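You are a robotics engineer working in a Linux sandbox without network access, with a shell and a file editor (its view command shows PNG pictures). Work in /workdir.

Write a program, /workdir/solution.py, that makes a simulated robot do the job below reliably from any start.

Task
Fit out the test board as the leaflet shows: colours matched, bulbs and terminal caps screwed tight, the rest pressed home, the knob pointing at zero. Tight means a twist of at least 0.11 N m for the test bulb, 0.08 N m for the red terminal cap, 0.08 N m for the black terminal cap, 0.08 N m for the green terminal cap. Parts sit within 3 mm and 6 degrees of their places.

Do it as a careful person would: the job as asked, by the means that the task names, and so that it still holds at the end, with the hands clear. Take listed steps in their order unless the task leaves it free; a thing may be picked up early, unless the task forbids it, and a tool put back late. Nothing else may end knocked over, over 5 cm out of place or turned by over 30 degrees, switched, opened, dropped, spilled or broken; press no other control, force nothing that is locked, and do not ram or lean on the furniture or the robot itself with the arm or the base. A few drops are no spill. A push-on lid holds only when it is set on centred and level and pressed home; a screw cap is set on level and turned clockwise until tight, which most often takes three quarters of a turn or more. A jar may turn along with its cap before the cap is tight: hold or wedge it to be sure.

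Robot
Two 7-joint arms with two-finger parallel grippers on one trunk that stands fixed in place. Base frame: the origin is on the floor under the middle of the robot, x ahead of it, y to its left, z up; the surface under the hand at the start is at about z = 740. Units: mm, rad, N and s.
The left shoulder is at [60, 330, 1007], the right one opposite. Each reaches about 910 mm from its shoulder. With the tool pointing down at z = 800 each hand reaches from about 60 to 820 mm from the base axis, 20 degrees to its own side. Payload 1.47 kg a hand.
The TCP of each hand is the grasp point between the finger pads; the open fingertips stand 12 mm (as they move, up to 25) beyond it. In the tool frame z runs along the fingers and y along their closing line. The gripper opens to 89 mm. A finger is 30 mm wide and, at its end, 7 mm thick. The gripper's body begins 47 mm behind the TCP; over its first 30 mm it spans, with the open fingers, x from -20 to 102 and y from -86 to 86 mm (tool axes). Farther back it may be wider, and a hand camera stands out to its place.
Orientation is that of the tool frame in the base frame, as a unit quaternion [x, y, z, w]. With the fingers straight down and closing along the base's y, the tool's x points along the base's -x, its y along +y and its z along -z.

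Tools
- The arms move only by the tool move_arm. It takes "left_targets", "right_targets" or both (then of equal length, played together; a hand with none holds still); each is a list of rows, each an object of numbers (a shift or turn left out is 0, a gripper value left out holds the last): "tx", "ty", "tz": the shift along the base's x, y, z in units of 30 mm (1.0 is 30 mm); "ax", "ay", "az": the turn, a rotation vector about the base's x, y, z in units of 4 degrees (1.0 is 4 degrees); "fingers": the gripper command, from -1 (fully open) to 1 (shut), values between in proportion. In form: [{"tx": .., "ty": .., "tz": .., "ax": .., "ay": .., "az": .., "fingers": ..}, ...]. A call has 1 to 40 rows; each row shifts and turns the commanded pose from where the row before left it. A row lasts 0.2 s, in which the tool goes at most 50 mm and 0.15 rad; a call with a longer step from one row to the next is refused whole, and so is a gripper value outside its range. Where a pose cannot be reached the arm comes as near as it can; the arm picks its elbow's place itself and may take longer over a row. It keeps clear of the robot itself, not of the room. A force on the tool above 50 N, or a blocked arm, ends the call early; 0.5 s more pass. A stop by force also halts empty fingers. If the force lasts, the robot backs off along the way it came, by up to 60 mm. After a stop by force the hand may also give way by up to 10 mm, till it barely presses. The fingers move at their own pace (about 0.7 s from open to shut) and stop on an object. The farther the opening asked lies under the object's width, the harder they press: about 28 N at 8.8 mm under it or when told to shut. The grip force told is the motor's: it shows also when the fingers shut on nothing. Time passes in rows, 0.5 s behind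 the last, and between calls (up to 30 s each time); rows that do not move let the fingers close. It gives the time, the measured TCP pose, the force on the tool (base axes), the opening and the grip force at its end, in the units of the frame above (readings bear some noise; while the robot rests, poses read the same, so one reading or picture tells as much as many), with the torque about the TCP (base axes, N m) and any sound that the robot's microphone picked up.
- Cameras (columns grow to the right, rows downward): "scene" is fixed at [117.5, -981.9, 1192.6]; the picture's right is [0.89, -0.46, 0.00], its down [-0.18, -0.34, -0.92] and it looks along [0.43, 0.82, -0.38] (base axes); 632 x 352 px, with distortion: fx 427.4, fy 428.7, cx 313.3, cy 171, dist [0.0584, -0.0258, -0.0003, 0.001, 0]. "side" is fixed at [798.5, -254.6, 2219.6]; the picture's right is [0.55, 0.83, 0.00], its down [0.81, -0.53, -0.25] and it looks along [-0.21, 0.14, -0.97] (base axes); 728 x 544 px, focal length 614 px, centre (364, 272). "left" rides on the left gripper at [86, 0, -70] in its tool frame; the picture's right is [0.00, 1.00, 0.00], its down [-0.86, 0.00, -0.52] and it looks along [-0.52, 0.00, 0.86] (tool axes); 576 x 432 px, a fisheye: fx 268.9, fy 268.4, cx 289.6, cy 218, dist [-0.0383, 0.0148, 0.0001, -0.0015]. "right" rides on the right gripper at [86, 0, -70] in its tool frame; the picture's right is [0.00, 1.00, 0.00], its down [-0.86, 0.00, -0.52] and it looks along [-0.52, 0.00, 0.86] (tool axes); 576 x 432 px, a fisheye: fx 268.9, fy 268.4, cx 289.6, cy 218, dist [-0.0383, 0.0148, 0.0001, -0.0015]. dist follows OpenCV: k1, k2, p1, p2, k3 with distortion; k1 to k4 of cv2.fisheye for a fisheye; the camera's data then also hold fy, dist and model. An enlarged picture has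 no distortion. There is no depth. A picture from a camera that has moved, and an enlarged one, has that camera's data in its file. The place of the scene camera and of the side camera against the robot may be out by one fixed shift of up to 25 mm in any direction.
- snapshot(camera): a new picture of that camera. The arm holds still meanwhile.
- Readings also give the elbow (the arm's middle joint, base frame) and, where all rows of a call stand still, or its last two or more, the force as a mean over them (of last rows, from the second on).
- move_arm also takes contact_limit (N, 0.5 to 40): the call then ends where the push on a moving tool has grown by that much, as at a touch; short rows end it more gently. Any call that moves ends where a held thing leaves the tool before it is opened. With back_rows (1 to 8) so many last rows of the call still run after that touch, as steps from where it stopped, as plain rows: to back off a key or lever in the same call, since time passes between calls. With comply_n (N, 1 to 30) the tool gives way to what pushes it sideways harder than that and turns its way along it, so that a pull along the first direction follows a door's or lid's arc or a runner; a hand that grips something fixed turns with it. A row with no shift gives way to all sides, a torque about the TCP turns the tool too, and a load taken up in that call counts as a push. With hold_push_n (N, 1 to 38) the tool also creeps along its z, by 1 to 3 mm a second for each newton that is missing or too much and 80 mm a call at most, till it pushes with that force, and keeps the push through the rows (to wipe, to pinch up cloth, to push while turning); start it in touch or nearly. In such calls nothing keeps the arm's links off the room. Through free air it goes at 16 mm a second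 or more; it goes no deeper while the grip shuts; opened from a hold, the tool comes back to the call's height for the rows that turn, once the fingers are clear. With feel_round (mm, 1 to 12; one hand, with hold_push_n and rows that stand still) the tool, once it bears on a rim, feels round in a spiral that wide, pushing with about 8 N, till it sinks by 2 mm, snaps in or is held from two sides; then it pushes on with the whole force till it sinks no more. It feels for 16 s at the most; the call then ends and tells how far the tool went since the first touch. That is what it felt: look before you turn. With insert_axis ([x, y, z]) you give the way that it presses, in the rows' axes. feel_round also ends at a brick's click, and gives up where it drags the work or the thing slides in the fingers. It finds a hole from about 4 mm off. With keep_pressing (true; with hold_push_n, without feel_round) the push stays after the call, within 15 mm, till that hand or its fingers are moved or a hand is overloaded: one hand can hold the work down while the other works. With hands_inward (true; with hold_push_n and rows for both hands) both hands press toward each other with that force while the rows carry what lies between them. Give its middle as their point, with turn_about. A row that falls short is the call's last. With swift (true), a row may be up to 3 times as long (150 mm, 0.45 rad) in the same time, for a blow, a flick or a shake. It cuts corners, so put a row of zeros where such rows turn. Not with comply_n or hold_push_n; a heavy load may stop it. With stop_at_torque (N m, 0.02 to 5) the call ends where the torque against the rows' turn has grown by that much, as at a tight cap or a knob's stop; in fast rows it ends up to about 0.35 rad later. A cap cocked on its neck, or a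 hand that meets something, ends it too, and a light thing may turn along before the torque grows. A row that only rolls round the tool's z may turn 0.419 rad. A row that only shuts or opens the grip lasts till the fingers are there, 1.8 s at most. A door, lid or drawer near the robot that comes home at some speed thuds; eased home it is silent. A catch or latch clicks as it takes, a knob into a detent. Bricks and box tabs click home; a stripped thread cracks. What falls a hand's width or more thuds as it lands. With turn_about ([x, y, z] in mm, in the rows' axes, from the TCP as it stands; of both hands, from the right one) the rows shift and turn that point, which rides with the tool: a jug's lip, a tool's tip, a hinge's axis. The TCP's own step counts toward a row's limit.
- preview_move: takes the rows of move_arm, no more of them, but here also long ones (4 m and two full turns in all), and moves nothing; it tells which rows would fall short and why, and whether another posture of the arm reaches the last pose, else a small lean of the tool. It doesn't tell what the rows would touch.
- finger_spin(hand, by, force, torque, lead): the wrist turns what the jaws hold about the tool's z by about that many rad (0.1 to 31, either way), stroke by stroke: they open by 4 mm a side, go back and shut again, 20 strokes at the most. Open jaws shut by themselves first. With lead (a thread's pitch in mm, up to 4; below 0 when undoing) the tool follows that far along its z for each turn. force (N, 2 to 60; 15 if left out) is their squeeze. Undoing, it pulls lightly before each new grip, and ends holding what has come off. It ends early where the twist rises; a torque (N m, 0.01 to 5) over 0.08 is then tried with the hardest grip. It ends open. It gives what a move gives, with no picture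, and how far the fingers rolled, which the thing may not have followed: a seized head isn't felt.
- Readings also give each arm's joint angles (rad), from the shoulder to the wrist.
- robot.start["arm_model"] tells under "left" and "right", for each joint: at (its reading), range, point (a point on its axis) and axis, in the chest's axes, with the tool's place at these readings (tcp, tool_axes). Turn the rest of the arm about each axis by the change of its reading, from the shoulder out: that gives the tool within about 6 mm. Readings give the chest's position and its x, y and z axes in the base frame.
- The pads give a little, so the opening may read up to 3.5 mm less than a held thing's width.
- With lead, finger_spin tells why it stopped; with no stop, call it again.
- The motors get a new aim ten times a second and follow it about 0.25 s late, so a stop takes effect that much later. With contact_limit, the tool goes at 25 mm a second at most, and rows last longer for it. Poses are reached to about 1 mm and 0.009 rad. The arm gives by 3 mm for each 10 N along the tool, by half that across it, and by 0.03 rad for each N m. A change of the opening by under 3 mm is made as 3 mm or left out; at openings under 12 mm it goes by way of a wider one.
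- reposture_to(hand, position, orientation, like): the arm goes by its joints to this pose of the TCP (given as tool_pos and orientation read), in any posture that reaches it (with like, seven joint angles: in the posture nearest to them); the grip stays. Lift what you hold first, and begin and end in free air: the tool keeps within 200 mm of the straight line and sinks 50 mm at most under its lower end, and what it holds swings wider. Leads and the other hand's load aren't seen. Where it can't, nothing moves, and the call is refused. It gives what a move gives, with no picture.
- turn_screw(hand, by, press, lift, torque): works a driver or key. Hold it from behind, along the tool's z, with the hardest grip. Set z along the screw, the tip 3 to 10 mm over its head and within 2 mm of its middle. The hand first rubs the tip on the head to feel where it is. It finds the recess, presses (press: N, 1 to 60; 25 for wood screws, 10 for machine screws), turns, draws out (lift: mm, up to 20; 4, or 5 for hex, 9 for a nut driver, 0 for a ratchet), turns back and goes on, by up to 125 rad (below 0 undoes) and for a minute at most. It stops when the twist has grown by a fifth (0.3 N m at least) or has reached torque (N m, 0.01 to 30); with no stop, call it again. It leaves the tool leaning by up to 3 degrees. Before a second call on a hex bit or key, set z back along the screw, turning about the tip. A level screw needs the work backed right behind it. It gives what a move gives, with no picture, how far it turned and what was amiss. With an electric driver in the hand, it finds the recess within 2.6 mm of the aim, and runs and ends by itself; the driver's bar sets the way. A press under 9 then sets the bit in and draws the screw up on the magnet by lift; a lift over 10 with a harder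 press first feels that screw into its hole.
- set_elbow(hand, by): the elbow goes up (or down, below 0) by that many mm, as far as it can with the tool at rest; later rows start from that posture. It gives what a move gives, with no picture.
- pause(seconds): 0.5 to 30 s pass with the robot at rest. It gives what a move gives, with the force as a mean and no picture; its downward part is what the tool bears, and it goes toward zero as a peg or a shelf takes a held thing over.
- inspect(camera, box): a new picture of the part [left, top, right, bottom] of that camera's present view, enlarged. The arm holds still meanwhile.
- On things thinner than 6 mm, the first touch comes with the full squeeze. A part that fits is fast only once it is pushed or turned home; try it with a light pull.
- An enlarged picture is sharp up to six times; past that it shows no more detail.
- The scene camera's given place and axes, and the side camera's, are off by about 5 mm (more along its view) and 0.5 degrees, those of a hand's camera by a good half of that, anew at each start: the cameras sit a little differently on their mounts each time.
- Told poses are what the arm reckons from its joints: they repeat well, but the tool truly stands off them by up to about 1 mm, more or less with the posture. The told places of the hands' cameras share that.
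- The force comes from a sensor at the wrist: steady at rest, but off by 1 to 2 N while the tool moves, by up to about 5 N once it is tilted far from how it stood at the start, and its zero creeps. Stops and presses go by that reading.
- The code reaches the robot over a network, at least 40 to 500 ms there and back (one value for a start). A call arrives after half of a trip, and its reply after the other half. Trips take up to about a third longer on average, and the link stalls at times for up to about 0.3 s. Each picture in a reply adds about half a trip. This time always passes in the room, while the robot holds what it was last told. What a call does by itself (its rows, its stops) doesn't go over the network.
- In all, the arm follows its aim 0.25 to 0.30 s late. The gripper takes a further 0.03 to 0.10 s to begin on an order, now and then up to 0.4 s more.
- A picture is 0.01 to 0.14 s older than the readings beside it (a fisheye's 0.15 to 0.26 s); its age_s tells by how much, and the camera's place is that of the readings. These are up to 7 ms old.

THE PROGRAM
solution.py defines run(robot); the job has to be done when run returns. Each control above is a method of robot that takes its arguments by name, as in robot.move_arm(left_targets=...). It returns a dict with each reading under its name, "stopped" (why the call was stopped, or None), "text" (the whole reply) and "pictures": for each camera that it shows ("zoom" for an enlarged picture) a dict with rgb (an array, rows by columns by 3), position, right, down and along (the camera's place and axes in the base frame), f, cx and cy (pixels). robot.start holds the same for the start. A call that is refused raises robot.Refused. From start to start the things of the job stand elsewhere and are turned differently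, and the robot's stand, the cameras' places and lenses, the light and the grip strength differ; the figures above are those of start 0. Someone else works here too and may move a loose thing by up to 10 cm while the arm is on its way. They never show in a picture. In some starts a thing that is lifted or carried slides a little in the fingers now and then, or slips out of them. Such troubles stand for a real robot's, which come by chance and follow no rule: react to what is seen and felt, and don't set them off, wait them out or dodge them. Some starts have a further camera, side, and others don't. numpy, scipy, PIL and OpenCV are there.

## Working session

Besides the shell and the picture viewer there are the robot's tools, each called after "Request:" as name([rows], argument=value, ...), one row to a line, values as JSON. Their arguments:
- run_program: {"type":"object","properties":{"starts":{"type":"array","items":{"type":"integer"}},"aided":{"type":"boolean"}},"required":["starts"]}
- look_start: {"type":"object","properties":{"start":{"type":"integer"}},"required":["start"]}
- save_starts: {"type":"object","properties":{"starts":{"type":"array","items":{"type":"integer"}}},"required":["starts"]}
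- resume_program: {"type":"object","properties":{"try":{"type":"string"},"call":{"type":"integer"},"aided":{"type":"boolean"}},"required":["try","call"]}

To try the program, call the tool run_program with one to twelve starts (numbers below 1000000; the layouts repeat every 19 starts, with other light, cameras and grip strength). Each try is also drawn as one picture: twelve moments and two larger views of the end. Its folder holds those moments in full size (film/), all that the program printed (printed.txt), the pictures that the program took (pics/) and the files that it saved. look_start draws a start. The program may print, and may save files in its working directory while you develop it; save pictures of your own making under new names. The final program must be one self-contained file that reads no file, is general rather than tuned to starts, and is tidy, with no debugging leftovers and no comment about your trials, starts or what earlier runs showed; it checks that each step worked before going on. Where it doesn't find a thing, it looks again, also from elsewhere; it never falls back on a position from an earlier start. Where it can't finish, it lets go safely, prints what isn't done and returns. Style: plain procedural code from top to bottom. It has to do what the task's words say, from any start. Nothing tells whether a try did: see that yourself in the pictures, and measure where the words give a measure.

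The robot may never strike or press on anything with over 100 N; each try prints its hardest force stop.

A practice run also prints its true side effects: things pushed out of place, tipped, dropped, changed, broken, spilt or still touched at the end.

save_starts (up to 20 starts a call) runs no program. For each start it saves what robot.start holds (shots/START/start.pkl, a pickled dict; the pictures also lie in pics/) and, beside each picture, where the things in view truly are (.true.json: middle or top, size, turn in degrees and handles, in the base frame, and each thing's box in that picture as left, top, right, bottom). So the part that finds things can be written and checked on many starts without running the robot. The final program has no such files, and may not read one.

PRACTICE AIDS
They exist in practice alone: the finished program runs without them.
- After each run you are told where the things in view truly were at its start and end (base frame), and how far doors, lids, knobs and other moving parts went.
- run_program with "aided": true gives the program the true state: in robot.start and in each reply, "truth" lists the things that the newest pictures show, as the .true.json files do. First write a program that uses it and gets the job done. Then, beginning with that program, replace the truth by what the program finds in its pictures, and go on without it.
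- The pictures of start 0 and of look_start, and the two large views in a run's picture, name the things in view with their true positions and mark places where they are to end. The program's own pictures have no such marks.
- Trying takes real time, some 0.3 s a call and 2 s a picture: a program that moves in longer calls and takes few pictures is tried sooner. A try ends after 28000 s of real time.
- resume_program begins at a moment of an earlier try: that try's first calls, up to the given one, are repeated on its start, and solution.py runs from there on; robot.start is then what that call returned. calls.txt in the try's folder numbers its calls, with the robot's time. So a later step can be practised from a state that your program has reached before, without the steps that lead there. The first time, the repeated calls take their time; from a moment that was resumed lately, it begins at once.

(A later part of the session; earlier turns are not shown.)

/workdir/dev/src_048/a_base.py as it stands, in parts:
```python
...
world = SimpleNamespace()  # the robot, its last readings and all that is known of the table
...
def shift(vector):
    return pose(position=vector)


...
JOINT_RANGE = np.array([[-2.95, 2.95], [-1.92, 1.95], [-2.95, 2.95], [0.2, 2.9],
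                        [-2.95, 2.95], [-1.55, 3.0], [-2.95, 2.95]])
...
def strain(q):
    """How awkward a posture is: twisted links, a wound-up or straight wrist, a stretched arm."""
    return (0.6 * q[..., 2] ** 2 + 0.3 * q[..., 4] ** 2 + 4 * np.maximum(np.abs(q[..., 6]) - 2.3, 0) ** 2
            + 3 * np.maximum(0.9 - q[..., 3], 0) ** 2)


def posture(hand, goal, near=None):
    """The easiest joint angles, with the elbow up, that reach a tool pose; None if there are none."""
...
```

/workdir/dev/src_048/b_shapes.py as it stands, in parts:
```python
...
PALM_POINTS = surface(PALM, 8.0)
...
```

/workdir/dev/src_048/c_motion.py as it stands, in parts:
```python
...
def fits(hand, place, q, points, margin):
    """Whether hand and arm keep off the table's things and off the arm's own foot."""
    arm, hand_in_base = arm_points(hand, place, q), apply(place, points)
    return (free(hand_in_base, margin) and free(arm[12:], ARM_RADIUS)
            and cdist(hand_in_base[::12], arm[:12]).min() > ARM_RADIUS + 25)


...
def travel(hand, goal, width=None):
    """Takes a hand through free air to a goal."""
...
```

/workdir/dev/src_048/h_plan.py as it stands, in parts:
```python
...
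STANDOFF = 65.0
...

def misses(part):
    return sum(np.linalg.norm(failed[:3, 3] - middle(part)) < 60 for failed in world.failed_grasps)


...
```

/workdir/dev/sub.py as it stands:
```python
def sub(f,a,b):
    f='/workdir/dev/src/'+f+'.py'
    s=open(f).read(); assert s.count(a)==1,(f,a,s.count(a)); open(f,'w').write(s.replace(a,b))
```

View /workdir/pics/a.png

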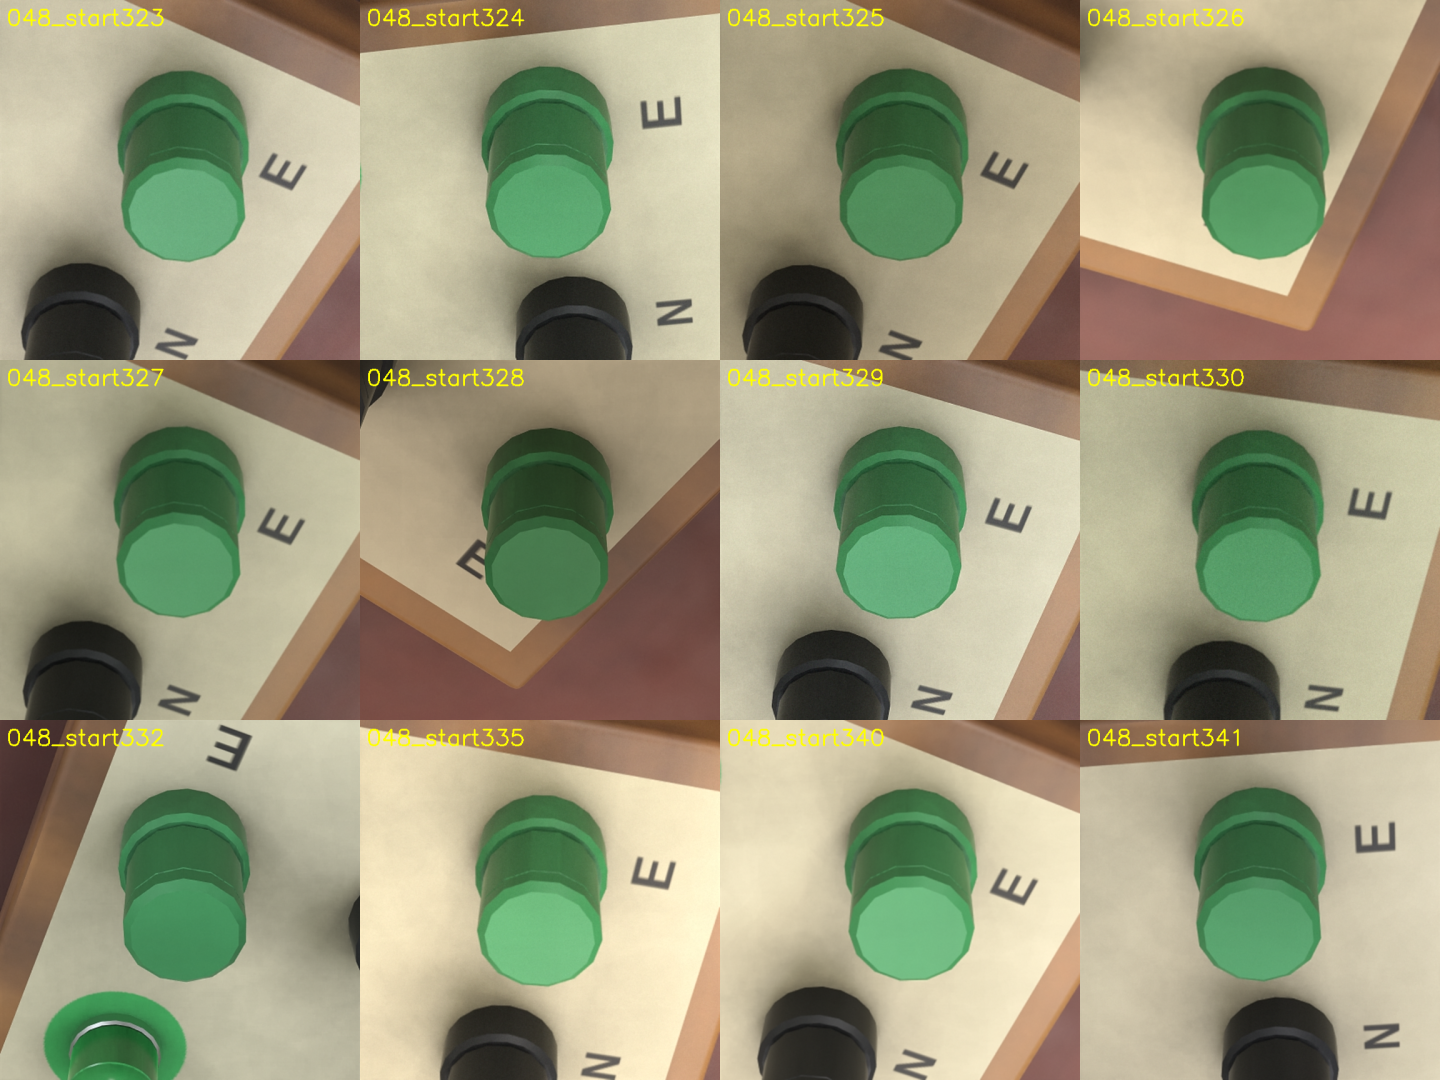

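```bash
cd /workdir; cat dev/src/c_motion.py; grep table runs/048_start323/log.txt | cut -c1-250
```

```text
# ---------------------------------------------------------------- keeping clear of things

CELL = 2.0
MAP_CORNER = np.array([0.0, -900])
MAP_SHAPE = (620, 900)
ROOMY = 12  # clearance for travelling
ARM_RADIUS = 70


def cells(points):
    index = ((np.asarray(points)[..., :2] - MAP_CORNER) / CELL).round().astype(int)
    return np.clip(index[..., 0], 0, MAP_SHAPE[0] - 1), np.clip(index[..., 1], 0, MAP_SHAPE[1] - 1)


def redraw(without=()):
    """Renews the map of heights from the fixtures and from the parts that are not in a hand."""
    tops = world.fixtures.copy()
    for part in world.parts:
        if part.pose is not None and not any(part is other for other in without):
            points = apply(part.pose, part.kind.points)
            np.maximum.at(tops, cells(points), points[:, 2])
    world.heights = {0: tops}


def heights(margin):
    """The map of heights with every thing grown by a margin; fingers may graze the bare table."""
    if margin not in world.heights:
        size = 2 * int(margin / CELL) + 1
        kernel = cv2.getStructuringElement(cv2.MORPH_ELLIPSE if margin <= ROOMY else cv2.MORPH_RECT, (size, size))
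        grown = cv2.dilate(world.heights[0], kernel)
        world.heights[margin] = grown + margin * ((grown > world.table + 0.5) | (margin >= ROOMY))
    return world.heights[margin]


def free(points, margin):
    return (points[:, 2] > heights(margin)[cells(points)]).all()


def outline(hand, width=None):
    """Points of a hand and of what it holds, in the tool frame."""
    points = hand_points(round(max(opening(hand), 0) if width is None else width))
    part = world.held[hand]
    return points if part is None else np.vstack([points, apply(part.grip[hand], part.kind.points[::4])])


def arm_points(hand, place, q):
    """Points along the middle of an arm, from its foot to its flange."""
    bends = [SHOULDER[hand] - 260 * Z, SHOULDER[hand], *elbow_and_wrist(hand, q), apply(place, -190 * Z)]
    return np.vstack([np.linspace(a, b, 6) for a, b in zip(bends, bends[1:])])


def fits(hand, place, q, points, margin):
    """Whether hand and arm keep off the table's things and off the arm's own foot."""
    arm, hand_in_base = arm_points(hand, place, q), apply(place, points)
    return (free(hand_in_base, margin) and free(arm[12:], ARM_RADIUS)
            and cdist(hand_in_base[::12], arm[:12]).min() > ARM_RADIUS + 25)


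def gap_between_arms(first, second):
    """Each of the two is given as the points of its hand and the points along its arm."""
    return min(cdist(first[0], second[0]).min(), cdist(first[0], second[1]).min() - ARM_RADIUS,
               cdist(first[1], second[0]).min() - ARM_RADIUS, cdist(first[1], second[1]).min() - 2 * ARM_RADIUS)


def limb(hand, place, q, points):
    return apply(place, points[::12]), arm_points(hand, place, q)


# ---------------------------------------------------------------- moving

def call(name, **arguments):
    try:
        reply = getattr(world.robot, name)(**arguments)
    except world.robot.Refused as refusal:
        log("refused", name, refusal)  #DBG
        raise Setback(f"{name} was refused: {refusal}") from None
    if "left_tool_pos" in reply:
        world.readings = reply
    for line in re.findall(r"heard:(.*)", reply["text"]):
        world.sounds += re.findall(r"[a-z]+", line)
    record(name, arguments, reply)  #DBG
    return reply


def tool(hand):
    return pose(Rotation.from_quat(world.readings[hand + "_orientation"]).as_matrix(),
                world.readings[hand + "_tool_pos"])


def joints(hand):
    return np.array(world.readings[hand + "_joint angles"])


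def opening(hand):
    return world.readings[hand + "_width"]


def finger_command(width):
    return float(np.clip(1 - 2 * width / OPEN, -1, 1))


def set_fingers(hand, width):
    call("move_arm", **{hand + "_targets": [{"fingers": finger_command(width)}]})
    return opening(hand)


def between(start, goal, step):
    """Poses on the straight way to a goal, no more than a step or a row's turn apart."""
    distance, angle = apart(start, goal)
    whole = twist(start, goal)
    return [pose(Rotation.from_rotvec(t * whole).as_matrix() @ start[:3, :3], (1 - t) * start[:3, 3] + t * goal[:3, 3])
            for t in np.linspace(0, 1, int(max(distance / step, angle / 7)) + 2)[1:]]


def follow(hand, way, **options):
    """Moves through the poses and lets the arm settle. Returns why it was stopped, or None."""
    rows = [dict(zip(("tx", "ty", "tz", "ax", "ay", "az"),
                     np.r_[(b[:3, 3] - a[:3, 3]) / 30, np.degrees(twist(a, b)) / 4].tolist()))
            for a, b in zip([tool(hand)] + way, way)] + [{}, {}]
    for first in range(0, len(rows), 40):
        stopped = call("move_arm", **{hand + "_targets": rows[first:first + 40]}, **options)["stopped"]
        if stopped:
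            return stopped
    return None


def straight(hand, goal, step=30.0):
    return follow(hand, between(tool(hand), goal, step))


def approach(hand, goal, along, limit=5, slowly=5):
    """Goes to a pose along a direction, the last millimetres slowly, and stops at a touch.

    Returns how far short of the pose it is.
    """
    distance = (goal - tool(hand))[:3, 3] @ along
    lined_up, near = (shift(-back * along) @ goal for back in (max(distance - 15, slowly), slowly))
    way = between(tool(hand), lined_up, 5) + between(lined_up, near, 5) + between(near, goal, 1.3)
    follow(hand, way, contact_limit=limit)
    return (goal - tool(hand))[:3, 3] @ along


def swing(hand, goal, q):
    """Moves by the joints to a pose, in parts if the arm finds no way at once. Returns why it stopped, or None."""
    log("swing", hand, goal[:3, 3], "dq", q - joints(hand))  #DBG
    for parts in (1, 4, 9):
        stops = [(tool_at(hand, stop), stop) for stop in np.linspace(joints(hand), q, parts + 1)[1:-1]]
        with suppress(Setback):
            for place, like in stops + [(goal, q)]:
                stopped = call("reposture_to", hand=hand, position=place[:3, 3].tolist(), like=like.tolist(),
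                               orientation=Rotation.from_matrix(place[:3, :3]).as_quat().tolist())["stopped"]
                if stopped:
                    return stopped
            return None
    return "no way was found"


def passable(hand, way, margin):
    """Whether a hand can pass through these poses and postures while the other holds still.

    With no margin given, only the other arm is in question, as on the way straight up.
    """
    points, other = outline(hand), OTHER[hand]
    still = limb(other, tool(other), joints(other), outline(other))
    least_gap = min(35, gap_between_arms(limb(hand, tool(hand), joints(hand), points), still) - 3)
    return (all(margin is None or fits(hand, place, q, points, margin) for place, q in way)
            and all(gap_between_arms(limb(hand, place, q, points), still) > least_gap for place, q in way))


def can_slide(hand, start, goal, margin):
    """Whether the straight way is clear; start and goal are a pose and its posture each."""
    way = between(start[0], goal[0], 15)
    return passable(hand, list(zip(way, np.linspace(start[1], goal[1], len(way) + 1)[1:])), margin)


def can_swing(hand, start, goal):
    """Whether the even move of all joints is clear, and keeps so near the line that the arm will take it."""
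    count = int((np.abs(goal[1] - start[1]) * [700, 700, 700, 600, 300, 300, 130]).max() / 20) + 3
    way = [(tool_at(hand, q), q) for q in np.linspace(start[1], goal[1], count)]
    track = np.array([place[:3, 3] for place, _ in way])
    return (np.linalg.norm(track - np.linspace(track[0], track[-1], count), axis=1).max() < 160
            and track[:, 2].min() > track[[0, -1], 2].min() - 30 and passable(hand, way, ROOMY))


def raised(hand, stop, level):
    """A pose and its posture lifted to a level, and drawn toward the shoulder if the arm needs that."""
    place, q = stop
    inward = unit((SHOULDER[hand] - place[:3, 3]) * [1, 1, 0])
    for back in (0, 30, 70, 120) if level > place[2, 3] + 5 else ():
        lifted = shift((level - place[2, 3]) * Z + back * inward) @ place
        lifted_q = posture(hand, lifted, q)
        if lifted_q is not None:
            return lifted, lifted_q
    return stop


def detours(hand, start, goal):
    """Yields lists of stops between two others: none, one midway on the line or by the joints, one by the shoulder."""
    yield []
    q = (start[1] + goal[1]) / 2
    on_line = pose(tool_at(hand, q)[:3, :3], (start[0][:3, 3] + goal[0][:3, 3]) / 2)
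    for place, near in ((on_line, q), (beside_shoulder(hand, 35), None), (beside_shoulder(hand, 0), None)):
        if posture(hand, place, near) is not None:
            yield [(place, posture(hand, place, near))]
    yield [(tool_at(hand, q), q)]


def next_leg(hand, goal):
    """The first leg of a clear way to a goal: the pose, and the posture if it is to go by the joints.

    Short ways go straight. Others go up, across by the joints, perhaps by way of a further stop, and down.
    """
    here, ideal = (tool(hand), joints(hand)), posture(hand, tool(hand), joints(hand))
    end = goal, posture(hand, goal, here[1])
    short = (end[1] is not None and apart(here[0], goal)[1] < 30 and np.linalg.norm((goal - here[0])[:2, 3]) < 260
             and can_slide(hand, here, end, ROOMY if np.linalg.norm((goal - here[0])[:2, 3]) > 40 else 2))
    if short and (ideal is None or np.abs(ideal - here[1]).max() < 0.7 or not free(apply(here[0], outline(hand)), 40)):
        return goal, None
    end = goal, posture(hand, goal)
    ways = []
    for rise in (0, 150, 200, 250, 300) if end[1] is not None else ():
        up, over = (raised(hand, stop, world.table + rise) for stop in (here, end))
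        ways += [(number, rise, up, stops + [over]) for number, stops in enumerate(detours(hand, up, over))]
    for _, _, up, stops in sorted(ways, key=lambda way: way[:2]):
        if (all(can_swing(hand, a, b) for a, b in zip([up] + stops, stops))
                and can_slide(hand, stops[-1], end, 2) and can_slide(hand, here, up, None)):
            return stops[0] if up is here else (up[0], None)
    return (goal, None) if short else None


def way_out(hand):
    """A straight leg toward its own side for a hand that is hemmed in, or None."""
    here = tool(hand), joints(hand)
    for aside, rise, back in product((150, 60, 0), (40, 0), (0, 60)):
        goal = shift([-back, SIDE[hand] * aside, rise]) @ here[0]
        q = posture(hand, goal, here[1])
        if aside + rise + back and q is not None and can_slide(hand, here, (goal, q), 2):
            return goal, None
    return None


def clear_leg(hand, goal):
    """The next leg toward a goal. Where there is none, the hands first go back to where they rest."""
    if goal is REST[hand]:
        return next_leg(hand, goal) or way_out(hand)
    leg = next_leg(hand, goal)
    for idle in (OTHER[hand], hand, OTHER[hand]):
        if leg is None and (idle == hand or world.held[idle] is None) and not resting(idle):
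            with suppress(Setback):
                rest(idle)
            leg = next_leg(hand, goal)
    return leg


def travel(hand, goal, width=None):
    """Takes a hand through free air to a goal."""
    if width is not None and abs(opening(hand) - width) > 2:
        set_fingers(hand, width)
    misses = 0
    for _ in range(8):
        leg = clear_leg(hand, goal)
        if leg is None:
            raise Setback("there is no clear way for the " + hand + " hand")
        if straight(hand, leg[0]) if leg[1] is None else swing(hand, *leg):
            raise Setback("the " + hand + " hand was stopped on its way")
        if close(tool(hand), goal, 3, 1.5):
            return
        misses += not close(tool(hand), leg[0], 3, 1.5)
        if misses > 1:
            break
    raise Setback("the " + hand + " hand did not get there")


def beside_shoulder(hand, bearing):
    outward = heading(SIDE[hand] * bearing)
    return frame(outward, -Z, SHOULDER[hand] + 370 * outward)


REST = {hand: beside_shoulder(hand, 35) for hand in HANDS}
RESTING_LIMB = {hand: limb(hand, REST[hand], posture(hand, REST[hand]), hand_points(round(OPEN))) for hand in HANDS}


def resting(hand):
    return apart(tool(hand), REST[hand])[0] < 20


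def rest(hand):
    if not resting(hand):
        travel(hand, REST[hand])
[50 80] table 296.00 994.00 -656.00 544.00 leaflet [ 778.62 -240.    774.76  148.  ] racks [array([514., 279., 280., 158.]), array([ 605., -385.,   74.,  122.])]
[70 122] table 296.00 994.00 -656.00 544.00 leaflet [ 779.58 -272.    775.23  148.  ] racks [array([515., 280., 282., 160.]), array([ 606., -385.,   76.,  122.])]
[164 322] table 294.00 994.00 -656.00 544.00 leaflet [ 779.83 -248.    772.8   144.  ] racks [array([514., 281., 284., 162.]), array([ 606., -386.,   76.,  120.])]
```

```bash
cd /workdir/dev; python3 - <<'E'
from sub import sub
sub('h_plan','''    q = posture(hand, place)
    if q is None or not fits(hand, place, q, PALM_POINTS, 4):
        return None
    for stop in (place, shift(back * Z) @ place, place @ shift(-back * Z)):
        there = posture(hand, stop, q)
        if (there is None or strain(there) > 2.1 or np.abs(there[:, None] - JOINT_RANGE).min() < 0.08
''','''    q = posture(hand, place)
    if q is None:
        return None
    for stop in (place, shift(back * Z) @ place, place @ shift(-back * Z)):
        there = posture(hand, stop, q)
        if (there is None or strain(there) > 2.1 or np.abs(there[:, None] - JOINT_RANGE).min() < 0.08
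                or not fits(hand, stop, there, PALM_POINTS, 4)
''')
sub('i_work','''    travel(hand, planned @ grasp.tool @ shift(-STANDOFF * Z), grasp.gap)
''','''    try:
        travel(hand, planned @ grasp.tool @ shift(-STANDOFF * Z), grasp.gap)
    except Setback:
        world.failed_grasps.append(planned @ grasp.tool)
        raise
''')
E
sed -i 's/def misses(part)/def failures(part)/; s/misses(part)/failures(part)/g' src/h_plan.py; grep -n "failures" src/*.py; cd ..; python3 dev/build.py final; python3 dev/lint.py; python3 dev/build.py; time bash dev/dryall.sh
```

```text
src/h_plan.py:306:def failures(part):
src/h_plan.py:313:    rough = rough_grasp(part) if failures(part) < 3 else None
src/h_plan.py:326:        options.append(best_grasp(part, setters) if failures(part) < 3 else None)
2358 lines
unused top: ['run']
twice: []
attrs never read: set()
2359 lines; longest 120 over 120: 0
724 # Bounds of log(red / green), log(green / blue) and log brightness.
741     red, green, blue = np.moveaxis(np.log(rgb[..., :3] + np.float32(4)), -1, 0)
2450 lines
      1 0 calls 316 time 797 cpu 24 []
      1 2 calls 348 time 881 cpu 58 []
      1 4 calls 351 time 897 cpu 37 []
      1 6 calls 309 time 784 cpu 51 []
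      1 8 calls 334 time 863 cpu 33 []
      1 10 calls 344 time 875 cpu 79 []
      1 Setback: the link had to be dragged free
      1 12 calls 370 time 956 cpu 35 []
     30 Setback: the black capacitor did not come free
      1 14 calls 914 time 2021 cpu 50 ['black capacitor']
      1 16 calls 314 time 795 cpu 24 []
      1 Setback: the link had to be dragged free
      1 18 calls 369 time 946 cpu 62 []
      1 1 calls 351 time 892 cpu 32 []
      1 3 calls 311 time 794 cpu 26 []
      1 5 calls 335 time 862 cpu 35 []
      1 7 calls 335 time 864 cpu 36 []
      1 Setback: the link had to be dragged free
      1 9 calls 350 time 886 cpu 38 []
      1 11 calls 361 time 940 cpu 87 []
      1 13 calls 305 time 769 cpu 25 []
      1 15 calls 339 time 860 cpu 83 []
      2 Setback: the link had to be dragged free
      1 17 calls 349 time 895 cpu 40 []
real	7m34.558s
user	14m2.475s
sys	0m5.719s
```

```bash
cd /workdir; rm -rf dev/src_049; cp -r dev/src dev/src_049
```

```text
(no output)
```

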